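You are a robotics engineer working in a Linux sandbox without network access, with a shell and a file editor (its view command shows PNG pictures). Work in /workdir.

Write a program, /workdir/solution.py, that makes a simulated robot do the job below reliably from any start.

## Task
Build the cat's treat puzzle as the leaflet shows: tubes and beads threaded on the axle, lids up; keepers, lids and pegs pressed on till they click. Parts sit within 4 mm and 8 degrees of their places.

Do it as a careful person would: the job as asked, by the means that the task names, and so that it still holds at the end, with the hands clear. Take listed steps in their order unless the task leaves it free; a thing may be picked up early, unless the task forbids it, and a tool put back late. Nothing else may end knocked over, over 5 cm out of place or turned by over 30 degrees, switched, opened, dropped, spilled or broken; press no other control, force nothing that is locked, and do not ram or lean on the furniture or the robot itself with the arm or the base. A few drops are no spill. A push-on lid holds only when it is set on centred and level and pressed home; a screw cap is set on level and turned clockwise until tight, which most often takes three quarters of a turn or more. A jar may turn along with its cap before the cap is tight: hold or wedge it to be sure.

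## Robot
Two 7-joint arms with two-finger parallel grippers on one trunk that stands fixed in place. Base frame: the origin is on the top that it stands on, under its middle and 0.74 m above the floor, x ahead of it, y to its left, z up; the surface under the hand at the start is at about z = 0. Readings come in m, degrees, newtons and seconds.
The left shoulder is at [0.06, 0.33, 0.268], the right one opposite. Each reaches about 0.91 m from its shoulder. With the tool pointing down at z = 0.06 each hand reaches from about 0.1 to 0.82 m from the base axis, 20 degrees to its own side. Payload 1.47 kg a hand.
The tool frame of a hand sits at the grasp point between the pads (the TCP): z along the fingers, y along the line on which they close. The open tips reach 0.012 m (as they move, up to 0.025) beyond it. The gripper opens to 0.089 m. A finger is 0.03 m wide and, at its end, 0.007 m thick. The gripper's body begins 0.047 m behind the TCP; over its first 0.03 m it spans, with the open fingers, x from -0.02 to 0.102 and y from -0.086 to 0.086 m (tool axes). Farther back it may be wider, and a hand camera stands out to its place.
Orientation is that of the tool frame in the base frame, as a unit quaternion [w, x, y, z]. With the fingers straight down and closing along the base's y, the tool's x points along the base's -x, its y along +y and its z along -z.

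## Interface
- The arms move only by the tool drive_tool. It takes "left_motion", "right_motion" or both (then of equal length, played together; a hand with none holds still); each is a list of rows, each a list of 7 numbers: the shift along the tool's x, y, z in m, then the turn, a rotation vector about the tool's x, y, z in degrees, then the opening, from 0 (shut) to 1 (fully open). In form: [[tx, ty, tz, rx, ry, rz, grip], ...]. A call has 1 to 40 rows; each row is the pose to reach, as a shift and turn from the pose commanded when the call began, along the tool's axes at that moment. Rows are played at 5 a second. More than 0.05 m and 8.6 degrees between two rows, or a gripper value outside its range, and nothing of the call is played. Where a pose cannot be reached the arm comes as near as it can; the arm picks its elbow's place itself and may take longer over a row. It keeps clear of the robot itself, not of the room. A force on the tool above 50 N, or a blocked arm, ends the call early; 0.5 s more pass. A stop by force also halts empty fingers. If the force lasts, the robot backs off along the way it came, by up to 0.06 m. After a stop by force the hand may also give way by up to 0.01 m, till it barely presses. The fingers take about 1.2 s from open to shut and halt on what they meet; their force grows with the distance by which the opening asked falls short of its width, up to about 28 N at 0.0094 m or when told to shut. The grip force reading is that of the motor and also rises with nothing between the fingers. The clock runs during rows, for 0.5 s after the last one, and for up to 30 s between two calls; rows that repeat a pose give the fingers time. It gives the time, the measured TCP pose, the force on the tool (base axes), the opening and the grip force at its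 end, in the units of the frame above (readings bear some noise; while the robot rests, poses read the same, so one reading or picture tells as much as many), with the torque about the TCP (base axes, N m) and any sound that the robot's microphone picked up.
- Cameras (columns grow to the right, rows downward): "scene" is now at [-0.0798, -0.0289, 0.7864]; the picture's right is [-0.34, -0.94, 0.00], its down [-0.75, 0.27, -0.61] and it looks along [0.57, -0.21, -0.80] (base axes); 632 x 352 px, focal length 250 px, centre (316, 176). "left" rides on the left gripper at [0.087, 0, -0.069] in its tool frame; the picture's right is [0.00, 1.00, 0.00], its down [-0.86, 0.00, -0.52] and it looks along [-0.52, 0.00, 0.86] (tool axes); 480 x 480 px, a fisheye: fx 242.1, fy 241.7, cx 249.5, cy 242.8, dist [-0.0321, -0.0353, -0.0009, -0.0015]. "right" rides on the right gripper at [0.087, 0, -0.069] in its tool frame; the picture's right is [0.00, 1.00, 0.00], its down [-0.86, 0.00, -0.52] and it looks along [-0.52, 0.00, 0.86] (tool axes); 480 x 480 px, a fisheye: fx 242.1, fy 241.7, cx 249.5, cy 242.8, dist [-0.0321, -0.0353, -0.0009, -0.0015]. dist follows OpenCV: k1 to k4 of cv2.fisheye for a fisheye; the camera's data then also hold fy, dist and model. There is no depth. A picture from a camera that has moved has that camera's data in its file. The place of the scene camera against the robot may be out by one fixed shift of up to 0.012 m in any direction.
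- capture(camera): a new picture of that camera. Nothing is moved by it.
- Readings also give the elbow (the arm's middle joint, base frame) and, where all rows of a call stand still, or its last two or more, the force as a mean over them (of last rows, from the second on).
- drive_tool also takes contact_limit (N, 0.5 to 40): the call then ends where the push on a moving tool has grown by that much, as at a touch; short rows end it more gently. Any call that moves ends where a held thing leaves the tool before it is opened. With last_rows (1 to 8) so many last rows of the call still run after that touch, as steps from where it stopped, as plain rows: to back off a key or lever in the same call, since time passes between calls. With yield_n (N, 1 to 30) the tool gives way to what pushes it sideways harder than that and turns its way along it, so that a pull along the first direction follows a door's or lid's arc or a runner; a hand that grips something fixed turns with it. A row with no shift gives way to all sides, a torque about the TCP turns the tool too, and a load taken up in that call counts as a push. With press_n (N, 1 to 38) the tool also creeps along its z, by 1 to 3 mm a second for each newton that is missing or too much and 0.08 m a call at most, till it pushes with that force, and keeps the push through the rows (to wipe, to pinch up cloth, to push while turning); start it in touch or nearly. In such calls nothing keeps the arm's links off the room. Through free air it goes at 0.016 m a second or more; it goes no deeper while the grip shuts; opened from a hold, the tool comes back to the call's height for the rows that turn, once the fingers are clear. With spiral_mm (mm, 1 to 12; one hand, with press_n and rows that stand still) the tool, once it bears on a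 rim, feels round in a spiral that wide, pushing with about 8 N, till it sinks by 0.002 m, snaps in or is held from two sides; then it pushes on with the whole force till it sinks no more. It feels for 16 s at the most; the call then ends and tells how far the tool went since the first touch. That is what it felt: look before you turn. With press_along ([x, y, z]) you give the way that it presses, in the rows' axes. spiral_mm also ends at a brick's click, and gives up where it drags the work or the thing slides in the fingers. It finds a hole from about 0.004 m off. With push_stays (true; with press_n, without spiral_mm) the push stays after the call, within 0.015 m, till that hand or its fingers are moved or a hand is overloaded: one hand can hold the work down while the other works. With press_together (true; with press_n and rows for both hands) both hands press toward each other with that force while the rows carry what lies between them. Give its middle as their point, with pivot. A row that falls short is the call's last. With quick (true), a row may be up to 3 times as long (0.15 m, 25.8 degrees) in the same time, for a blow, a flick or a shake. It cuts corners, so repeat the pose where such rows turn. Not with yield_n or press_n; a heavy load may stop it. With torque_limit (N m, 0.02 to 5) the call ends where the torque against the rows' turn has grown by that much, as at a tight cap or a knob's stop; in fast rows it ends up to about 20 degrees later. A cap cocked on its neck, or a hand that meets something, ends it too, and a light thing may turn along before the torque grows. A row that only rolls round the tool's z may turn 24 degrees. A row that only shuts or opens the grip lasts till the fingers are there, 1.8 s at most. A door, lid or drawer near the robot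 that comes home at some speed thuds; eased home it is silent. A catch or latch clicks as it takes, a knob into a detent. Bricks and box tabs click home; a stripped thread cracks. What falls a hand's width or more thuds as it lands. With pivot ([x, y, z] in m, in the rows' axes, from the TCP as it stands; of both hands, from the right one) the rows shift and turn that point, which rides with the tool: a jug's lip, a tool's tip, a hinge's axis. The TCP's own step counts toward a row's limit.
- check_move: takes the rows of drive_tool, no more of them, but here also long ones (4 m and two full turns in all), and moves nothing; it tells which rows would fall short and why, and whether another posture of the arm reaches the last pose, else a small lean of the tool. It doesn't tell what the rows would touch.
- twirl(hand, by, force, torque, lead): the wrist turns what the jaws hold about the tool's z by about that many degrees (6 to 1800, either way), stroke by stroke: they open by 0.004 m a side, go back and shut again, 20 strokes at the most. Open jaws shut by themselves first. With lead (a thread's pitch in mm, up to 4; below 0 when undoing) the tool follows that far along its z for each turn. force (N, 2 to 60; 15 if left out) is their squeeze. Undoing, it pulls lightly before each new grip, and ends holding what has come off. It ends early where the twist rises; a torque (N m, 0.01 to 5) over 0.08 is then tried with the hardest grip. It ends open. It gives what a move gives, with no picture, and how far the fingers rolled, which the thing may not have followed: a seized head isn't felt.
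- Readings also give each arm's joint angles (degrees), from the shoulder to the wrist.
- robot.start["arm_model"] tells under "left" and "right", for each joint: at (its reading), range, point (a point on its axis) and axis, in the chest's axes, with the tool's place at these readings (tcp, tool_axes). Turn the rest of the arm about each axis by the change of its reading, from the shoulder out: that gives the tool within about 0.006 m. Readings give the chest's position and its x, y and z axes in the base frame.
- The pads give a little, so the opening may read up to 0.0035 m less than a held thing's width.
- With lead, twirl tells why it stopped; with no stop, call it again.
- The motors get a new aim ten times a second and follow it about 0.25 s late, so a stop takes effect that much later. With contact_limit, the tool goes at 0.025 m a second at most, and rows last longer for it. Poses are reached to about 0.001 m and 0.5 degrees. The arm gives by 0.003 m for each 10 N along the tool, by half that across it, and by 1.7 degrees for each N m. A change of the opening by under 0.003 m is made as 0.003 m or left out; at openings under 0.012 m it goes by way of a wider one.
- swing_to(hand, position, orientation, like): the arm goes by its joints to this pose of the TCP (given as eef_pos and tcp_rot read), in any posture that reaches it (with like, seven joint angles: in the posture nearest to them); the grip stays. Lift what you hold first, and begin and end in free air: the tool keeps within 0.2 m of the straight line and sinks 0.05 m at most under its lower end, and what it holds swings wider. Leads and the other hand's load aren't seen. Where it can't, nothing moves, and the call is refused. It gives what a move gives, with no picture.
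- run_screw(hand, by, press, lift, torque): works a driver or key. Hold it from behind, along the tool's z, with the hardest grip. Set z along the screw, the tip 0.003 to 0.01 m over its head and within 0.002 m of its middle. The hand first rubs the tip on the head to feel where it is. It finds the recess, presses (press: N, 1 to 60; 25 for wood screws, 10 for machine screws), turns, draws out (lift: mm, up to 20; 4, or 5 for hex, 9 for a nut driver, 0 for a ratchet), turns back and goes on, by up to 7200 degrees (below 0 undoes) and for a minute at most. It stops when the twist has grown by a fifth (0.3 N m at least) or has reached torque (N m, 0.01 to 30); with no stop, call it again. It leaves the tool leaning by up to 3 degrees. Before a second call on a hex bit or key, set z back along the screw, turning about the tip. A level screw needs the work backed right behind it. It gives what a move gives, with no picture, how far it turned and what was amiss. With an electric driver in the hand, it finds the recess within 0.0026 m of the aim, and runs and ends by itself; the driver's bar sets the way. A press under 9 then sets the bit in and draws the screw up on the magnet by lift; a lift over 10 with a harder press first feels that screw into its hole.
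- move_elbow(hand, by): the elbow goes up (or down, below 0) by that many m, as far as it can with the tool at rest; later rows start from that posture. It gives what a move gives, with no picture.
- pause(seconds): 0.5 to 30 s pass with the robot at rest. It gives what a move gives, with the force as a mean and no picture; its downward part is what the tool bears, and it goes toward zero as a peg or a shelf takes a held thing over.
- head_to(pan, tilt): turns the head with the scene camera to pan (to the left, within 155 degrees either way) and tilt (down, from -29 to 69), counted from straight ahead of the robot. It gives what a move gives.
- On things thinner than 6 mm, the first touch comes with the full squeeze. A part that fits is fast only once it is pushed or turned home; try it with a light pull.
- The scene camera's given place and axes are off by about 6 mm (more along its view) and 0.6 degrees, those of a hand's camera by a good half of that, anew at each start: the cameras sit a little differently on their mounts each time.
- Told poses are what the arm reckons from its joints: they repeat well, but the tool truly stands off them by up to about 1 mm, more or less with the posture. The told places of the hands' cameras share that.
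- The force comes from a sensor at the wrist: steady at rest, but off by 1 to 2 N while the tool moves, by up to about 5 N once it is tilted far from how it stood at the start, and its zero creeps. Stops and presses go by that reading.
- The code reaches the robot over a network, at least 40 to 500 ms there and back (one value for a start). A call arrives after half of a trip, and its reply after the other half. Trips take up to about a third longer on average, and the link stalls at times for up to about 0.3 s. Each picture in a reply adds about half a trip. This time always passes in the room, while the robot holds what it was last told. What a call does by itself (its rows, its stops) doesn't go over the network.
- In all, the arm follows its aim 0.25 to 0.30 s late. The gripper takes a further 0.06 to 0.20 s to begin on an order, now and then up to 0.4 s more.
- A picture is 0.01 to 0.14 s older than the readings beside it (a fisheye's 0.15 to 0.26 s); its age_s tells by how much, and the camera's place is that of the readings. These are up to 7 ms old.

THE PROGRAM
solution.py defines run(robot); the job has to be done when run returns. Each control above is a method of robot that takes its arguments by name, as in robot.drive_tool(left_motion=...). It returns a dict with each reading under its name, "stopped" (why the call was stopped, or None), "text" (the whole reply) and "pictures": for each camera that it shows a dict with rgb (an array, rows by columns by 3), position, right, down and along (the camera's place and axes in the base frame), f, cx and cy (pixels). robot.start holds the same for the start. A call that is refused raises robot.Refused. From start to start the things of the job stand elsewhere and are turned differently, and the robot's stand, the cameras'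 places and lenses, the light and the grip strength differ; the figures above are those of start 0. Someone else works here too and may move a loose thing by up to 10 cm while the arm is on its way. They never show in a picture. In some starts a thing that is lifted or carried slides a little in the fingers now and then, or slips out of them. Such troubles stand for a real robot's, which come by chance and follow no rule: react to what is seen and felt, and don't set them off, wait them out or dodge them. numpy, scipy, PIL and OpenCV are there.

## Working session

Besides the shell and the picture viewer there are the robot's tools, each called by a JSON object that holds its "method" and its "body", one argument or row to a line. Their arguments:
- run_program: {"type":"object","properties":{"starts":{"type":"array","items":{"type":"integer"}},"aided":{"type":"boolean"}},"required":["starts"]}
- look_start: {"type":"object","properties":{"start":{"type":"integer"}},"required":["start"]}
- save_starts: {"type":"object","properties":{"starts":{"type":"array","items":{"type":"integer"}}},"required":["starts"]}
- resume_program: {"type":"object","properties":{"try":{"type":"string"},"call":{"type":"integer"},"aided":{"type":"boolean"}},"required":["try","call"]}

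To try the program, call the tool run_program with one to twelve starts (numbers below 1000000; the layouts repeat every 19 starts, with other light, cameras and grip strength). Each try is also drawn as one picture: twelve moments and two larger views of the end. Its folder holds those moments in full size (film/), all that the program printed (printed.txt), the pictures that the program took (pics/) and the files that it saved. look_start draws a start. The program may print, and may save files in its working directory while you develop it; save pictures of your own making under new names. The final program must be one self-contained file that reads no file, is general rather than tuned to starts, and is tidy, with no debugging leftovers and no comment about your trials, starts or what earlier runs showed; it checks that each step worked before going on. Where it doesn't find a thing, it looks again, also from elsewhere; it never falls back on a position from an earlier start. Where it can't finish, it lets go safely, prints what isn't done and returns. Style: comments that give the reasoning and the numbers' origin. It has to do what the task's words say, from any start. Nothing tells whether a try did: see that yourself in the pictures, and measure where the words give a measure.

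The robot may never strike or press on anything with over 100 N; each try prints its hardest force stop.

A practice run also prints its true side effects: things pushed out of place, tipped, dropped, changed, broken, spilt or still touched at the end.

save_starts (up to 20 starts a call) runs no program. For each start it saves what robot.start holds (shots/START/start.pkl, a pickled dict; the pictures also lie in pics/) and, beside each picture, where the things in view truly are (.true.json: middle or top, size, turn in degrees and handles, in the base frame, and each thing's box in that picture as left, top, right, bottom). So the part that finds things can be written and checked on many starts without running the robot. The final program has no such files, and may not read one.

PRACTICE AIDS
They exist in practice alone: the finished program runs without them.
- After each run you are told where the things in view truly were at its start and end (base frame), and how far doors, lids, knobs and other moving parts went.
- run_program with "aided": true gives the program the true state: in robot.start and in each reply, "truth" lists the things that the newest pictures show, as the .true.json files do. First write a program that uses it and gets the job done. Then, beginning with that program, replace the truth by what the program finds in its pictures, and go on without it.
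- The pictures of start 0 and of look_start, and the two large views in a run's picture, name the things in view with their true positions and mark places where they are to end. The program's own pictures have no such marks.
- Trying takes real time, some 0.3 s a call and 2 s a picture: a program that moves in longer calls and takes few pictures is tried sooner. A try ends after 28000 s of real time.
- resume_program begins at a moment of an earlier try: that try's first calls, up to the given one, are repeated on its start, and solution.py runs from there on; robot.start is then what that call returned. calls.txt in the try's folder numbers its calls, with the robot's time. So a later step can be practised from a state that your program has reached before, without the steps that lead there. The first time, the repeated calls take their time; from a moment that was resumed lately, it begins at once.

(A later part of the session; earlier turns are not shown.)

```bash
cd /workdir/dev; cat parts.py dbg.py; cat mk.sh rs.sh sm.sh
```

```text
# ---------------------------------------------------------------- the kit
# Sizes in mm, as measured on the parts. A part's origin is the middle of its foot, z up; the fingers close along y.

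TOP, MAT, PLATE_TOP = 0.0, 0.008, 0.015
WOOD, TEAL = tint(26, 20, 0.15, 0.3), tint(175, 22, 0.12, 0.28)


class Part:
    """A kind of part in one way of resting. It looks the same when turned by period degrees (0: by any angle).
    The fingers hold it width wide, with the TCP at pinch (or as low as their tips allow) and at one of the pitches."""

    def __init__(self, name, solids, patches, width=0, pinch=(0, 0, 0), pitches=(0, -15, -30), period=180):
        self.name, self.solids, self.patches, self.period = name, solids, patches, period
        self.width, self.pinch, self.pitches = width * MM, np.array(pinch) * MM, pitches
        self.skin = thinned(np.vstack([solid.skin for solid in solids]), 0.004)
        self.height = max(solid.corners[:, 2].max() for solid in solids)
        self.kind, self.attitudes = self, [self]
        self.righted = self.tip = None

    def tipped(self, width, yaw=0, by=90, patches=None, period=360, **grip):
        """The part fallen over: turned by yaw, then tipped towards x. Tipping it back about y rights it."""
        spun = Pose(R=turn(Y, by) @ turn(Z, yaw))
        corners = spun * np.vstack([solid.corners for solid in self.solids])
        tip = spun.shifted(-corners.min(0) - np.ptp(corners, axis=0) * (0.5, 0.5, 0))
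        solids = [Solid(tip * solid.corners / MM) for solid in self.solids]
        part = Part(self.name, solids, patches or [Patch(solids, self.patches[0].colour)], width, period=period, **grip)
        part.kind, part.righted, part.tip = self.kind, self, tip
        self.kind.attitudes.append(part)
        return part

    def find(self, views, around, radius, count):
        """Parts that rest this way, in pictures from two sides: poses and matches, the best first."""
        shapes = [standing(MAT * Z, yaw) for yaw in range(0, self.period or 1, 15)]
        found = []
        for guess in search(self.patches[0], views, around, radius, shapes, count) + [Pose([*around[:2], MAT])]:
            tries = [refine(self.patches, views, standing(guess.p, guess.yaw + by), (4, 4, 5, 0, 0, 20 if self.period else 0))
                     for by in range(0, self.period or 1, 20)]
            pose = max(tries, key=lambda fitted: fitted[1])[0]
            found.append(refine(self.patches, views, standing([*pose.p[:2], self.ground(views, pose)], pose.yaw),
                                (3, 3, 0, 0, 0, 20 if self.period else 0), reaches=(4, 2)))
        return sorted(found, key=lambda fitted: -fitted[1])

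    def ground(self, views, pose):
        """The height of what lies under it, told by the colour 5 mm around it."""
        a = np.radians(np.arange(0, 360, 10))
        ring = np.c_[np.cos(a), np.sin(a), 0 * a]
        ring *= (self.skin.max(0) + 0.005) / abs(ring).max(1)[:, None]
        colours = []
        for view in views:
            hidden = [solid.blocks(pose.inverse() * view.eye.p, ring) for solid in self.solids]
            colours += list(view.sample(view.project(standing([*pose.p[:2], MAT], pose.yaw) * ring))[~np.any(hidden, 0)])
        colours = np.array(colours or [(0, 0, 0)], np.float32)
        return TOP if WOOD(colours).mean() > 0.7 else PLATE_TOP if TEAL(colours).mean() > 0.5 else MAT

    def check(self, view, pose):
        """A resting part's pose and match in a picture from close by."""
        return refine(self.patches, [view], pose, (4, 4, 0, 0, 0, 4 if self.period else 0), reaches=(9, 4, 2))

    def clear_of_floor(self, hold):
        """A pose of the hand in the part's frame, raised until the fingertips are 1.5 mm above the floor."""
        return hold.shifted(max(0, 0.0015 - (hold * fingertips(self.width))[:, 2].min()) * Z)

    def hold(self, yaw, pitch):
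        return self.clear_of_floor(tool(turn(Z, yaw if self.period < 360 else 0) @ self.pinch, yaw, pitch))

    def turning_holds(self):
        """Holds for righting it. Near the top the hand can lean by 30 degrees to the camera's side and by 70 to the
        other; so it takes the part leaning one way and sets it down leaning the other."""
        holds = [self.tip * self.clear_of_floor(self.tip.inverse() * self.hold(0, pitch)) for pitch in (30, 20)]
        return [standing((0, 0, 0), yaw) * hold for hold in holds for yaw in range(0, 360, self.period or 30)]


class Rod(Part):
    """The axle, its line at height line above its origin. Steel mirrors the wood, so only its highlight stands out:
    7 mm wide, 2.5 mm above its line, 2 mm short of its ends. The patch is that at the tip."""

    def __init__(self, line, **grip):
        tip = Patch([lathe([(80, 3.4), (115.5, 3.4)], 0, (0, 0, line + 2.5))], greyness,
                    covers=[lathe([(70, 7), (92, 7)], 0, (0, 0, line))])
        super().__init__("axle", [lathe([(-117.5, 5), (117.5, 5)], 0, (0, 0, line))], [tip], width=10, **grip)
        self.line = line * MM * Z

    def find(self, views, around, radius, count):
        pose, _ = trace(views, self.line + (*around[:2], MAT), radius, np.arange(-90, 90, 2.0), 0.003)
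        pose.p[2] = self.ground(views, pose.shifted(-self.line)) + self.line[2]
        pose, match = trace(views, pose.p, 0.015, pose.yaw + np.arange(-2, 2.1, 0.4), 0.001)
        return [(pose.shifted(-self.line), match)]

    def check(self, view, pose):
        pose, match = trace([view], pose.p + self.line, 0.012, pose.yaw + np.arange(-2, 2.1, 0.25), 0.0007)
        return pose.shifted(-self.line), match


def disc(axis, at, radius):
    return lathe([(0, radius), (0.1, radius)], axis, at)


def plain(name, solids, colour, **grip):
    return Part(name, solids, [Patch(solids, colour)], **grip)


def tube(x=0):
    """x runs along the hubs."""
    return [lathe([(0, 18.5), (3, 19.7), (88, 19.8)], at=(x, 0, 0)), lathe([(x - 28, 8.8), (x + 28, 8.8)], 0, HUB / MM)]


def train():
    """The axle with its tubes and beads pushed together, as one part. Its origin is the green tube's."""
    tubes = {part: tube(75 * place) for part, place in TUBES.items()}
    solids = sum(tubes.values(), [lathe([(-117.5, 5), (117.5, 5)], 0, HUB / MM)])
    solids += [lathe([(x - 9.5, 9.2), (x + 9.5, 9.2)], 0, HUB / MM) for x in (-37.5, 37.5)]
    patches = [Patch(own, part.patches[0].colour, covers=[solid for solid in solids[1:] if solid not in own])
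               for part, own in tubes.items()]
    return Part("threaded axle", solids, patches, width=40, pinch=(0, 0, 56), pitches=(0,), period=360)


HUB = np.array([0, 0, 64.4]) * MM
SOCKETS = [box((x - 12, x + 12), (26, 74), (15, 41)) for x in (-115.5, 115.5)]
# The plate's sides fade into their shadow, so only its top face is traced.
BASE = Part("base", [slab(120, 70, [(0, 30), (15, 30)])] + SOCKETS,
            [Patch([slab(120, 70, [(13.6, 30), (15, 28.6)])], tealness, covers=SOCKETS)])
POST = box((-20, 20), (-8, 8), (0, 128))
UPRIGHT = Part("upright", [POST], [Patch([POST], whiteness, lit=8)], width=16, pinch=(0, 0, 100))
KEEPER = plain("keeper", [box((-11.3, 11.3), (-23.3, 23.3), (0, 14.5))], tint(224, 20, 0.32, 0.48), width=47)
LID = Part("lid", [lathe([(0, 23), (13, 23)])],
           [Patch([lathe([(11.8, 23), (13, 23)])], whiteness),
            Patch([disc(2, (x, 0, 13), 4.6) for x in (-8.7, 8.7)], darkness)], width=46)
PEG = plain("peg", [lathe([(0, 9.85), (12, 10.45), (30, 9.5), (44, 6.4)])], tint(49, 13, 0.42, 0.58), width=21, period=0)
BEAD = plain("bead", [lathe([(0, 9.2), (19, 9.2)])], tint(1, 12, 0.28, 0.44),
             width=18.4, pinch=(-7, 0, 0), pitches=(-45,), period=0)
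CUP = plain("cup", [lathe([(0, 21.2), (6, 21.2)]), lathe([(6, 21.2), (34.5, 28)])], pinkness,
            width=55.5, pinch=(0, 0, 31), period=0)
ORANGE, GREEN, PURPLE = (plain(name + " tube", tube(), colour, width=40, pinch=(0, 0, 56)) for name, colour in
                         (("orange", orangeness), ("green", tint(95, 28, 0.28, 0.44)), ("purple", purpleness)))
TUBES = {GREEN: 0, ORANGE: -1, PURPLE: 1}
TRAIN = train()
AXLE = Rod(15, pinch=(-117.5, 0, 15), pitches=(-30,))
STRAY_AXLE = Rod(5)
STRAY_AXLE.kind = AXLE
AXLE.attitudes.append(STRAY_AXLE)
# What stays on the mats: the uprights' holders and the axle's cradles.
STANDS = {UPRIGHT: [box((-24, 24), (-12, 12), (0, 15))], AXLE: [box((x - 5, x + 5), (-9, 9), (0, 18)) for x in (-70, 70)]}

# The ways in which a part may come to rest when it is dropped.
for _tube in TUBES:
    _tube.tipped(56, yaw=90, pinch=(20.4, 0, 20))
PEG.tipped(21)
CUP.tipped(55.5, by=79, pinch=(14, 0, 27)).tipped(55.5, by=101, period=0)
LID.tipped(46).tipped(46, period=180, patches=[
    LID.patches[0], Patch([disc(2, (x, 0, 2.5), 4.6) for x in (-8.7, 8.7)], darkness)])
KEEPER.tipped(22.6, yaw=90)
KEEPER.tipped(47).tipped(47, period=180, patches=[
    KEEPER.patches[0], Patch([box((-8.5, 8.5), (-20.5, 20.5), (14.4, 14.5))], darkness)])
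UPRIGHT.tipped(16, pinch=(36, 0, 20))
# An upright on its head has the outline of one on its foot; only the look for its pocket tells.
UPENDED = UPRIGHT.tipped(40, yaw=90, pinch=(36, 0, 0)).tipped(40, period=180, pinch=(0, 0, 100))
UPRIGHT.attitudes.remove(UPENDED)
# A bead on its side is threaded as it lies.
LYING_BEAD = BEAD.tipped(18.4, period=180, pinch=(-7, 0, 0))
LYING_BEAD.righted = None

# A frame at the axle's free end, x pointing back along it.
AXLE_TIP = Pose(AXLE.line + 0.1175 * X, turn(Z, 180))
# What is threaded: a frame in the middle of the bore, x along it, and the bore's length.
BORES = {**{part: (Pose(HUB), 0.056) for part in TUBES},
         BEAD: (Pose(0.0095 * Z, turn(Z, 180) @ turn(Y, 90)), 0.019), LYING_BEAD: (Pose(0.0092 * Z), 0.019)}


import pickle, sys as _sys, traceback as _tb, base64 as _b64, builtins as _bi
np.set_printoptions(precision=1,suppress=True,linewidth=250)
_log=open('log.txt','w',buffering=1); _S={'calls':0,'pics':0,'t':0,'truth':None,'att':0,'job':None}; _known={}
def log(*a): _bi.print(f"{_S['t']:6.0f} c{_S['calls']}",*a,file=_log)
def print(*a): log('!!',*a); _bi.print(f"{_S['t']:.0f}",*a)
def _who(k=2): return '<'.join(f.name for f in _tb.extract_stack()[::-1] if f.name[0] not in '_<' and f.name not in('attempt','build','run','look','log') and f.filename==_who.__code__.co_filename)[:60]
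def _watch(truth):
    if truth: _S['truth']=truth
    for t in truth or []:
        c=np.r_[t['centre'],t.get('tilt',0)/1000]; K=_known.setdefault(t['name'],[])
        if not any(np.linalg.norm(c-k)<0.0025 for k in K):
            if _S['pics']>14: log(f"      truth {t['name']} {t['centre']} yaw {t['yaw']} tilt {t.get('tilt')}")
            K.append(c)
class _Robot:
    def __init__(s,r): s.r=r; s.start=dict(r.start); s.Refused=r.Refused
    def __getattr__(s,n):
        def _call(**k):
            rep=getattr(s.r,n)(**k); _S['calls']+=1; _S['t']=rep.get('time',_S['t'])
            if n in('move_elbow','swing_to'): log('  ',n,k.get('hand'),k.get('by'),np.round(rep[k['hand']+'_joint angles']))
            if rep.get('stopped') or rep.get('heard'): log('   STOP' if rep.get('stopped') else '   HEARD',(rep.get('stopped') or '')[:70],rep.get('heard'),_who())
            return rep
        return _call
def _picture(h):
    r=h.robot.capture(camera=h.side); pic=r['pictures'][h.side]; _S['pics']+=1; j=_S['job']; label=_who()
    pickle.dump({'pic':pic,'truth':r.get('truth'),'side':h.side,'mount':h.mount.copy(),'label':label,'state':{'p':h.pose.p,'R':h.pose.R,'w':h.width},
       'things':[(_nm(t.part),t.pose.p,t.pose.R,t.known) for t in [j.base]+j.kit]},open(f"v{_S['pics']:03d}.pkl",'wb'))
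    log(f"  pic {_S['pics']} {h.side[0]} {label}"); _watch(r.get('truth'))
    v=View(pic,h.pose,h.mount); v.screens.append((hand_shape(h.width),h.pose,[OPEN_FINGERS])); return v
Hand.picture=_picture
_KEY={'threaded axle':'green treat tube','upright':'upright','keeper':'axle keeper','lid':'tube lid','peg':'maze peg','bead':'spacer bead','cup':'paw cup','axle':'axle','base':'cat puzzle base','green tube':'green treat tube','orange tube':'orange treat tube','purple tube':'purple treat tube'}
def _err(part,pose):
    T=[t for t in _S['truth'] or [] if t['name']==_KEY[part.name]]
    if not T: return ''
    c=pose*(part.line if part.kind is AXLE else (0,0,part.height/2)); t=min(T,key=lambda t:np.linalg.norm(t['centre']-c))
    return (f"true z {t['foot_top_z']} " if part is AXLE else '')+(f"tilt {t.get('tilt')} " if t.get('tilt',0)>3 else '')+'vs truth '+str(np.r_[(c-t['centre'])*1000,wrap(pose.yaw-t['yaw']+(90 if part is UPRIGHT else 0),180) if part.period else 0])
_PARTS=[p for k in[BASE,UPRIGHT,KEEPER,LID,PEG,BEAD,CUP,ORANGE,GREEN,PURPLE,AXLE,TRAIN] for p in k.attitudes]+[UPENDED]
def _nm(p): return p.name+('' if p is p.kind else '#'+str(p.kind.attitudes.index(p) if p in p.kind.attitudes else 9))
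_refine=refine
def refine(patches,views,pose,*a,**k):
    q,m=_refine(patches,views,pose,*a,**k); f=_sys._getframe(1).f_code.co_name
    if f not in('find','<listcomp>','<genexpr>','check_load','calibrate'):
        part=[p for p in _PARTS if patches[0] in p.patches]
        if part:
            part=part[0]; log('    fit',f,_nm(part),'d',(q.p-pose.p)*1000,Rotation.from_matrix(q.R@pose.R.T).as_rotvec(degrees=True),f'm {m:.2f}',_err(part,q),*(['tip',(q*AXLE_TIP).p*1000] if part is AXLE else []))
    return q,m
def _wrap(cls,name,after):
    f=getattr(cls,name)
    def _g(s,*a,**k):
        r=f(s,*a,**k); after(s,r,*a); return r
    _g.__name__=name; setattr(cls,name,_g)
_wrap(Rod,'check',lambda s,r,*a:log('    rod',f'm {r[1]:.2f}',_err(AXLE,r[0])))
_wrap(Hand,'steer',lambda s,r,*a:log('     steer',s.pose.p*1000,'lag',(s.aim.p-s.pose.p)*1000,'F',s.force,'M',np.array(s.reply[s.side+'_moment'])*10,*(['FL',np.array(s.reply['left_wrist_force'])] if _S['job'].left.load else [])))
_wrap(Hand,'touch',lambda s,r,*a:log(f'    touch {_who()[:22]} short {r*1000:.1f}',s.pose.p*1000,'F',s.force))
_wrap(Hand,'grip',lambda s,r,*a:log(f'    grip {a[0]:.3f} w {s.width}','F',s.force,'J',np.round(s.reply[s.side+'_joint angles']).astype(int)))
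_wrap(Job,'calibrate',lambda s,r,h:log(' CAL',h.side,h.mount*1000,_err(BASE,s.base.pose)))
_wrap(Job,'lay_out_bench',lambda s,r:log(' BENCH',s.bench.p*1000,s.easel))
_wrap(Job,'pocket_side',lambda s,r,t:log(' pocket',r,t.pose.yaw))
def _load(s,h,v):
    before=h.load.pose; _check_load(s,h,v); q,m=_refine(h.load.part.patches,[v],h.load.pose,(0.5,1.5,4,0,1,0),standing(h.pose.p,heading(h.pose)))
    log('    load',_nm(h.load.part),'slid',(h.load.pose.p-before.p)*1000,'refit',(q.p-h.load.pose.p)*1000,f'm {m:.2f}',_err(h.load.part,h.load.pose))
_check_load=Job.check_load; Job.check_load=_load
def _found(s,r,views,around,radius,count): (_S['att']>4 or not r or r[0][1]<0.8) and log('    find',_nm(s),*[f'{m:.2f} {_err(s,p).replace('vs truth ','') or p.p*1000}' for p,m in r[:3] if m>0.4])
_wrap(Part,'find',_found); _wrap(Rod,'find',_found)
def _state(j):
    P=lambda p:p and (p.p.tolist(),p.R.tolist())
    return {'att':_S['att'],'things':[(P(t.pose),t.known,P(t.seat),P(t.home),P(t.taken_from),_PARTS.index(t.part)) for t in [j.base]+j.kit],'spots':[p.tolist() for p in j.spots],'threaded':[j.kit.index(t) for t in j.threaded],'places':[float(j.tube_places.get(p,0)) for p in TUBES],'bench':P(j.bench),'easel':[float(e) for e in j.easel],
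      'hands':[(h.mount.tolist(),h.load and j.kit.index(h.load),P(h.in_hand),float(h.opening),h.load is not None) for h in(j.left,j.right)],'start':{k:j.left.robot.start[k] for k in('arm_model','chest position')}}
def _restore(j,d):
    P=lambda p:p and Pose(*p)
    for t,(p,k,s,h,f,i) in zip([j.base]+j.kit,d['things']): t.pose,t.known,t.seat,t.home,t.taken_from,t.part=P(p),k,P(s),P(h),P(f),_PARTS[i]
    j.spots=[np.array(p) for p in d['spots']]
    j.threaded=[j.kit[i] for i in d['threaded']]; j.tube_places=dict(zip(TUBES,d.get('places',[]))); j.bench=P(d['bench']); j.easel=d['easel'] if type(d['easel']) is list else (0.342,d['easel'])
    for h,(m,l,ih,o,has) in zip((j.left,j.right),d['hands']): h.mount[:]=m; h.load=j.kit[l] if has else None; h.in_hand=P(ih); h.opening=o
_attempt=Job.attempt
def _att(j,step,*a):
    _S['att']+=1
    if RESUME and _S['att']<RESUME['att']: return True
    if RESUME and _S['att']==RESUME['att']: _restore(j,RESUME)
    if _S['att']==HOOK_AT: hook(j)
    if _S['att']==STOP_AT: return False
    log('STEP',_S['att'],step.__name__,*[getattr(x,'name',getattr(x,'side','')) for x in a]); pickle.dump(_state(j),open(f"ck{_S['att']:02d}_c{_S['calls']}.pkl",'wb'))
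    return _attempt(j,step,*a)
Job.attempt=_att
_init=Job.__init__; _swing=Hand.swing
def _jinit(j,robot): _S['job']=j; _init(j,robot)
Job.__init__=_jinit
_run=run
def run(robot):
    r=_Robot(robot)
    if RESUME: r.start.update(RESUME['start']); _S['pics']=300
    try: _run(r)
    except Exception: print(_tb.format_exc()[-900:])
    print('end',_S['calls'],'calls',_S['pics'],'pics')
RESUME=None; HOOK_AT=STOP_AT=0
_wrap(Job,'identify',lambda s,r,t,*a:_S['att']>4 and log('   identified',t.known and _nm(t.part),t.pose.p*1000,round(t.pose.yaw)))
_wrap(Job,'free_spot',lambda s,r,h,*a:log('   spot',h.side,_nm(h.load.part),r.p*1000,round(r.yaw),'heading',round(heading(s.holding(h,r))),'for',*[u.side for u,_ in a]))
#!/bin/bash
# mk.sh [extra files]: dev build
cd /workdir/dev; cat core.py parts.py motion.py job.py dbg.py "$@" > ../solution.py; python -m py_compile ../solution.py && python -m pyflakes ../solution.py 2>/dev/null | head; wc -l ../solution.py
#!/bin/bash
# rs.sh RUN STEP [more extra lines]
cd /workdir/dev; f=$(ls ../runs/$1/ck$2_c*.pkl); python - "$f" > extra.py <<'P'
import pickle,sys,json
d=pickle.load(open(sys.argv[1],'rb'))
print('RESUME=',repr(json.loads(json.dumps(d,default=lambda o:o.tolist()))))
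P
[ -n "$3" ] && echo "$3" >> extra.py; ./mk.sh extra.py; echo $f
#!/bin/bash
# sm.sh RUN : mishaps per start
for d in ../runs/$1_start*; do echo "== $d"; grep -E '!!|STOP.*(thud|left the|50 N|blocked)|HEARD.*thud' $d/log.txt | cut -c1-${2:-150}; done
```

```bash
cd /workdir/dev; cat core.py
```

```text
import numpy as np
import cv2
from scipy.spatial import ConvexHull
from scipy.spatial.transform import Rotation

MM = 0.001
X, Y, Z = np.eye(3)


# ---------------------------------------------------------------- geometry

def turn(axis, degrees):
    return Rotation.from_rotvec(np.asarray(axis) * np.radians(degrees)).as_matrix()


def nearest_rotation(m):
    u, _, v = np.linalg.svd(m)
    return u @ v


def wrap(degrees, period=360.0):
    return (degrees + period / 2) % period - period / 2


def unit(v):
    return v / np.linalg.norm(v, axis=-1, keepdims=True)


def thinned(points, spacing):
    return points[np.unique((points / spacing).round(), axis=0, return_index=True)[1]]


class Relief:
    """Height of the highest of some points within 20 mm of each place, in cells of 5 mm round the robot."""

    def __init__(self, points, floor):
        heights = np.full((560, 560), floor, np.float32)
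        np.maximum.at(heights, self.cells(points), points[:, 2])
        self.heights = cv2.dilate(heights, cv2.getStructuringElement(cv2.MORPH_ELLIPSE, (9, 9)))

    @staticmethod
    def cells(points):
        return tuple((points[..., k] / 0.005 + 280.5).astype(int) for k in (0, 1))

    def depth(self, points):
        return self.heights[self.cells(points)] - points[..., 2]


def cheapest_lanes(costs):
    """The lane to take at each station (row of costs), starting and ending in the middle one. Swerving costs extra."""
    lanes = np.arange(costs.shape[1])
    middle = len(lanes) // 2
    total, sources = np.where(lanes == middle, 0, np.inf), []
    for row in costs[1:]:
        options = total[:, None] + row * (1 + 0.15 * (lanes - lanes[:, None]) ** 2)
        sources.append(options.argmin(0))
        total = options.min(0)
    way = [middle]
    for source in sources[::-1]:
        way.append(source[way[-1]])
    return np.array(way[::-1]) - middle, total[middle]


class Pose:
    """A rigid placement. a * b composes two; a * points places points."""

    def __init__(self, p=(0, 0, 0), R=np.eye(3)):
        self.p, self.R = np.array(p, float), np.array(R, float)

    def __mul__(self, other):
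        if isinstance(other, Pose):
            return Pose(self.p + self.R @ other.p, self.R @ other.R)
        return np.asarray(other, float) @ self.R.T + self.p

    def inverse(self):
        return Pose(-self.R.T @ self.p, self.R.T)

    def shifted(self, by):
        return Pose(self.p + by, self.R)

    def nudged(self, six):
        """Shifted and turned (rotation vector, radians) in its own axes."""
        return self * Pose(six[:3], Rotation.from_rotvec(six[3:]).as_matrix())

    @property
    def yaw(self):
        return np.degrees(np.arctan2(self.R[1, 0], self.R[0, 0]))

    @property
    def tilt(self):
        return np.degrees(np.arccos(np.clip(self.R[2, 2], -1, 1)))


def standing(p, yaw=0.0):
    return Pose(p, turn(Z, yaw))


class Solid:
    """A convex piece of a part, from its corner points in mm."""

    def __init__(self, corners):
        self.corners = np.array(corners, float) * MM
        hull = ConvexHull(self.corners)
        self.faces = hull.equations
        self.planes = np.unique(self.faces.round(7), axis=0)
        edges = [(i, j, *np.delete(hull.simplices[i], k))
                 for i, beside in enumerate(hull.neighbors) for k, j in enumerate(beside)
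                 if i < j and self.faces[i, :3] @ self.faces[j, :3] < 0.99999]
        self.edges = np.array(edges)
        self.skin = np.vstack([np.linspace(a, b, int(np.linalg.norm(b - a) / 0.006) + 2)
                               for a, b in self.corners[self.edges[:, 2:]]])

    def rim(self, eye, spacing):
        """Points on the outline as seen from eye, and the way out of it at each."""
        facing = self.faces[:, :3] @ eye + self.faces[:, 3] > 0
        edges = self.edges[facing[self.edges[:, 0]] != facing[self.edges[:, 1]]]
        a, b = self.corners[edges[:, 2]], self.corners[edges[:, 3]]
        out = unit(np.cross(a - eye, b - a))
        out *= np.sign(((a - self.corners.mean(0)) * out).sum(1))[:, None]
        length = np.linalg.norm(b - a, axis=1)
        end = np.cumsum(length)
        at = np.arange(spacing / 2, length.sum(), spacing)
        i = np.searchsorted(end, at)
        return b[i] + (a - b)[i] * ((end[i] - at) / length[i])[:, None], out[i]

    def blocks(self, eye, points, reach=np.inf):
        """Which lines of sight from eye through points meet the solid (reach 1: before the point)."""
        height = self.planes[:, :3] @ eye + self.planes[:, 3]
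        rate = (points - eye) @ self.planes[:, :3].T + 1e-12
        t = -height / rate
        enter = np.where(rate < 0, t, 0).max(1, initial=0)
        leave = np.where(rate > 0, t, reach).min(1, initial=reach)
        return enter < leave

    def distance(self, points):
        """How far the points lie outside the solid, at least; below 0 inside it."""
        return (points @ self.planes[:, :3].T + self.planes[:, 3]).max(-1)


def box(x, y, z):
    return Solid([(a, b, c) for a in x for b in y for c in z])


def lathe(profile, axis=2, at=(0, 0, 0)):
    """A round solid from (place along the axis, radius) pairs."""
    a = np.radians(np.arange(0, 360, 10))
    rings = np.vstack([np.c_[r * np.cos(a), r * np.sin(a), np.full(len(a), h)] for h, r in profile])
    return Solid(np.roll(rings, axis - 2, axis=1) + at)


def slab(x, y, profile):
    """A plate with rounded corners, centred at plus and minus x and y, from (height, radius) pairs."""
    a = np.radians(np.linspace(0, 90, 10))
    return Solid([(i * (x + r * c), j * (y + r * s), h)
                  for c, s in zip(np.cos(a), np.sin(a)) for i in (-1, 1) for j in (-1, 1) for h, r in profile])


# ---------------------------------------------------------------- pictures

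TCP_FROM_CAMERA = np.array([0, 0.039, 0.104])


class View:
    """A hand camera's fisheye picture. The camera is placed by the TCP's reading, from which its told place
    strays by a millimetre or two with the posture; mount corrects for how it sits on the hand."""

    def __init__(self, picture, hand, mount):
        self.rgb = picture["rgb"].astype(np.float32)
        axes = nearest_rotation(np.array([picture["right"], picture["down"], picture["along"]]).T)
        self.hand, self.told = hand, Pose(hand.p - axes @ TCP_FROM_CAMERA, axes)
        self.focal = np.array([picture["f"], picture["fy"]])
        self.centre = np.array([picture["cx"], picture["cy"]])
        self.lens = np.r_[picture["dist"][::-1], 1.0]
        self.mount = mount
        self.screens = []

    @property
    def eye(self):
        return self.told.nudged(self.mount)

    def project(self, points, eye=None):
        q = (eye or self.eye).inverse() * points
        side = np.hypot(q[..., 0], q[..., 1]) + 1e-12
        angle = np.minimum(np.arctan2(side, q[..., 2]), 1.4)
        return q[..., :2] * (angle * np.polyval(self.lens, angle ** 2) / side)[..., None] * self.focal + self.centre

    def rays(self, pixels):
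        q = (np.asarray(pixels, float) - self.centre) / self.focal
        bent = np.hypot(q[..., 0], q[..., 1]) + 1e-12
        angle = bent
        for _ in range(10):
            angle = bent / np.polyval(self.lens, np.minimum(angle, 1.4) ** 2)
        return np.concatenate([q * (np.sin(angle) / bent)[..., None], np.cos(angle)[..., None]], -1) @ self.eye.R.T

    def at_height(self, pixels, z):
        rays, eye = self.rays(pixels), self.eye.p
        return eye + rays * ((z - eye[2]) / np.minimum(rays[..., 2], -1e-3))[..., None]

    def sample(self, pixels):
        p = pixels.astype(np.float32).reshape(len(pixels), -1, 2)
        return cv2.remap(self.rgb, p[..., 0], p[..., 1], cv2.INTER_LINEAR).reshape(*pixels.shape[:-1], 3)

    def shows(self, points, patch):
        """Which points lie inside the picture's circle, and not behind the hand or a part of another kind."""
        eye = self.eye
        pixels = self.project(points, eye)
        shown = (np.linalg.norm(pixels - self.centre, axis=1) < 232) & (abs(pixels - 239.5) < 235).all(1)
        for solids, pose, patches in self.screens:
            back = pose.inverse()
            for solid in () if patch in patches else solids:
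                shown &= ~solid.blocks(back * eye.p, back * points, 1.0)
        return shown


def hsv(rgb):
    h = cv2.cvtColor(rgb.reshape(-1, 1, 3) / np.float32(255), cv2.COLOR_RGB2HSV).reshape(rgb.shape)
    return h[..., 0], h[..., 1], h[..., 2]


def ramp(x, low, high):
    return np.clip((x - low) / (high - low), 0, 1)


def tint(hue, spread, pale, deep):
    """A soft test for a colour: hue within spread degrees, saturation from pale (0) to deep (1), not black."""
    def test(rgb):
        h, s, v = hsv(rgb)
        return ramp(abs(wrap(h - hue)), spread + 5, spread - 5) * ramp(s, pale, deep) * ramp(v, 0.05, 0.11)
    return test


def whiteness(rgb):
    """Rises by 1 from the grey mat to white plastic, which is about 1.7 times as bright in any light."""
    return np.log(np.maximum(rgb.min(-1), 50)) / np.log(1.7)


def magenta(rgb):
    """Red and blue against green, which neither the light's colour nor the wood's glow changes:
    about 0 for wood and mat, 0.3 for the pink cup, 0.5 to 1.2 for the purple tube."""
    r, g, b = np.moveaxis(rgb + 5, -1, 0)
    return np.log(r * b / g ** 2)


def pinkness(rgb):
    return ramp(magenta(rgb), -0.15, 0.45)


def purpleness(rgb):
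    """The red beads are as high in magenta, but have no more blue than green."""
    return ramp(magenta(rgb), 0.1, 0.65) * ramp(rgb[..., 2] / (rgb[..., 1] + 5), 0.8, 1.1)


def orangeness(rgb):
    """Orange plastic has the hue of the wooden top, but is deeper and brighter: twice as much of both together."""
    h, s, v = hsv(rgb)
    return ramp(abs(wrap(h - 25)), 20, 10) * np.log(np.maximum(s * s * v / 0.08, 1)) / 0.8


def tealness(rgb):
    """0 for wood, mat and white, 1 to 2 for the base's top, a third of that for its sides."""
    return np.maximum(rgb[..., 1] - rgb[..., 0], 0) / 60


def darkness(rgb):
    return -np.log(np.maximum(rgb.max(-1), 15))


def greyness(rgb):
    """Rises by about 1 from the wooden top to steel, whatever the colour of the light."""
    return np.log((rgb[..., 2] + 10) / (rgb[..., 0] + 10)) / 0.6


class Patch:
    """Solids that stand out in a picture by a colour. Their outline is trusted only above the height lit
    and where the solids in covers don't hide it."""

    def __init__(self, solids, colour, lit=-np.inf, covers=()):
        self.solids, self.colour, self.lit, self.covers = solids, colour, lit * MM, covers
        self.corners = np.vstack([solid.corners for solid in solids])
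        self.middle = (self.corners.min(0) + self.corners.max(0)) / 2

    def outline(self, view, pose):
        """Points of the outline in the part's frame, their pixels and the outward normals there."""
        eye = pose.inverse() * view.eye.p
        spacing = 2.5 * np.linalg.norm(eye - self.middle) / view.focal[0]
        points, outs = [], []
        for solid in self.solids:
            p, out = solid.rim(eye, spacing)
            free = p[:, 2] > self.lit
            for other in self.solids:
                if other is not solid:
                    free &= ~other.blocks(eye, p + out * spacing * 0.4)
            for other in self.covers:
                free &= ~other.blocks(eye, p, 1.0)
            points.append(p[free])
            outs.append(out[free])
        points, outs = np.vstack(points), np.vstack(outs)
        shown = view.shows(pose * points, self)
        points, outs = points[shown], outs[shown]
        pixels = view.project(pose * points)
        along = view.project(pose * (points + 1e-4 * unit(np.cross(points - eye, outs)))) - pixels
        normals = unit(along[:, ::-1] * (1, -1))
        normals *= np.sign(((view.project(pose * (points + 1e-4 * outs)) - pixels) * normals).sum(1))[:, None]
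        return points, pixels, normals

    def edges(self, view, pose, reach):
        """Where the picture shows the outline, searched reach pixels to either side of the model's."""
        points, pixels, normals = self.outline(view, pose)
        if not len(points):
            return points, pixels, normals, 0
        steps = np.arange(-reach - 4, reach + 4.1, 0.5)
        line = pixels[:, None] + normals[:, None] * steps[:, None]
        aside = normals[:, None, ::-1] * (0.8, -0.8)
        strip = (view.sample(line - aside) + view.sample(line) + view.sample(line + aside)) / 3
        window = np.lib.stride_tricks.sliding_window_view
        own = window(self.colour(strip), 17, axis=1)
        colours = window(strip, 17, axis=1)
        change = np.linalg.norm(colours[..., 5:8].mean(-1) - colours[..., 9:12].mean(-1), axis=-1)
        drop = own[..., 3:7].mean(-1) - own[..., 10:14].mean(-1)
        merit = drop * np.sqrt(change) * (1 - 0.4 * (steps[8:-8] / reach) ** 2)
        rows, best = np.arange(len(points)), merit.argmax(1)
        # Blur mixes the colours of both sides; the edge lies where the mix is even.
        profile = colours[rows, best]
        inner, outer = profile[..., 3:6].mean(-1), profile[..., 11:14].mean(-1)
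        span = inner - outer
        share = ((profile[..., 5:12] - outer[..., None]) * span[..., None]).sum(1) / ((span ** 2).sum(1)[:, None] + 1)
        offset = steps[8:-8][best] + 0.5 * np.clip(share, -0.2, 1.2).sum(1) - 1.75
        seen = (drop[rows, best] > 0.3) & (np.linalg.norm(span, axis=1) > 12)
        return points[seen], (pixels + normals * offset[:, None])[seen], normals[seen], len(points)


def fit(arrange, count, reaches):
    """Lay outlines on the pictures' edges. arrange(u) gives (patch, view, pose) triples for count unknowns,
    each scaled so that 1 is a likely error. Returns u and the share of the outlines that then lies on edges."""
    u = np.zeros(count)
    for reach in reaches:
        found = [patch.edges(view, pose, reach) for patch, view, pose in arrange(u)]

        def misses(u):
            return np.concatenate([((view.project(pose * points) - pixels) * normals).sum(1)
                                   for (_, view, pose), (points, pixels, normals, _) in zip(arrange(u), found)])
        for _ in range(4):
            miss = misses(u)
            rates = np.array([misses(u + 1e-3 * e) - miss for e in np.eye(count)]) / 1e-3
            weighted = rates / (1 + (4 * miss / reach) ** 2)
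            # Errors of 0.3 px that run alike along an edge: all points together count as some 30.
            doubt = 0.3 ** 2 * max(len(miss) / 30, 1)
            u = u - np.linalg.solve(weighted @ rates.T + doubt * np.eye(count), weighted @ miss + doubt * u)
    return u, (abs(misses(u)) < 1).sum() / max(sum(edges[3] for edges in found), 12)


def refine(patches, views, pose, slack, frame=None, reaches=(7, 3, 2)):
    """The pose that fits best and how well. slack: likely errors in mm and degrees along and about
    the axes of frame, by default the room's axes at the part's middle."""
    frame = frame or Pose(pose * patches[0].middle)
    ways = np.diag(np.r_[np.multiply(slack[:3], MM), np.radians(slack[3:])])[np.flatnonzero(slack)]
    within = frame.inverse() * pose

    def placed(u):
        return frame.nudged(u @ ways) * within

    def arrange(u):
        there = placed(u)
        return [(patch, view, there) for view in views for patch in patches]
    u, match = fit(arrange, len(ways), reaches)
    return placed(u), match


def search(patch, views, around, radius, shapes, count):
    """The count likeliest places within radius of around. shapes are poses at x = y = 0 to be tried.
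    A place is likely where the part's colour fills its level cuts and stops outside them on all four sides."""
    size = np.linalg.norm(np.ptp(patch.corners, axis=0))
    cell = np.clip(size / 50, 0.0015, 0.003)

    def grid(half, z):
        line = np.arange(-round(half / cell), round(half / cell) + 1) * cell
        return np.stack(np.broadcast_arrays(line[:, None], line, z), -1)
    middle = np.r_[around[:2], 0]
    places = grid(radius + size / 2, 0) + middle
    layers, best, choice = {}, np.full(places.shape[:2], -np.inf), np.zeros(places.shape[:2], int)
    for k, shape in enumerate(shapes):
        heights = (shape * np.maximum(patch.corners, (-1, -1, patch.lit)))[:, 2]
        contrasts = []
        for z in np.unique((heights.min() + np.ptp(heights) * np.array([0.2, 0.5, 0.8])).round(3)):
            if z not in layers:
                layers[z] = np.min([patch.colour(view.sample(view.project(places + z * Z))) for view in views], 0)
            cut = grid(size / 2 + 3 * cell, z)
            inside = np.any([solid.distance(shape.inverse() * cut) < 0 for solid in patch.solids], 0).astype(np.uint8)
            if inside.any():
                beside = cv2.dilate(inside, np.ones((5, 5))) > inside
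                level = cut[..., :2] @ turn(Z, shape.yaw)[:2, :2]
                a, b = np.moveaxis(level / (abs(level[inside > 0]).max(0) + cell), -1, 0)
                sides = [beside & side for side in (a >= abs(b), -a >= abs(b), b > abs(a), -b > abs(a))]
                contrasts.append([cv2.filter2D(layers[z], -1, inside / inside.sum() - side / max(side.sum(), 1))
                                  for side in sides])
        score = 1 - np.exp(-3 * np.mean(contrasts, 0)).mean(0)
        choice[score > best] = k
        best = np.maximum(best, score)
    peaks = (best == cv2.dilate(best, np.ones((9, 9)))) & (best > 0.1) & (np.linalg.norm(places - middle, axis=-1) < radius)
    order = np.argsort(-best[peaks])[:count]
    return [shapes[k].shifted(p) for k, p in zip(choice[peaks][order], places[peaks][order])]


def trace(views, around, radius, yaws, cell):
    """The axle by its highlight, a bright line 235 mm long at the height of around.
    Returns its pose and how well the line shows (about 1 for the axle, up to 0.6 for other bright edges)."""
    length, flank = int(0.235 / cell) | 1, round(0.0075 / cell)
    along = np.arange(-round(radius / cell) - length // 2, round(radius / cell) + length // 2 + 1) * cell
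    across = np.arange(-round(radius / cell) - flank, round(radius / cell) + flank + 1) * cell
    level = np.stack(np.broadcast_arrays(along, across[:, None], 0.0), -1)
    best = None, -np.inf
    for yaw in yaws:
        places = standing(around, yaw) * level
        ridges = []
        for view in views:
            bright = cv2.blur(whiteness(view.sample(view.project(places))), (3, int(0.004 / cell) | 1))
            ridges.append(bright[flank:-flank] - np.maximum(bright[2 * flank:], bright[:-2 * flank]))
        # The cap keeps the brightest stretch from outvoting the dimmer ends; the near end, to be gripped, counts most.
        ridge = np.tanh(np.maximum(np.min(ridges, 0), 0) / 0.35)
        score = cv2.filter2D(ridge, -1, np.linspace(1.3, 0.7, length)[None] / length)[:, length // 2:-(length // 2)]
        i, j = np.unravel_index(score.argmax(), score.shape)
        if score[i, j] > best[1]:
            best = standing(places[i + flank, j + length // 2], yaw), score[i, j]
    return best
```

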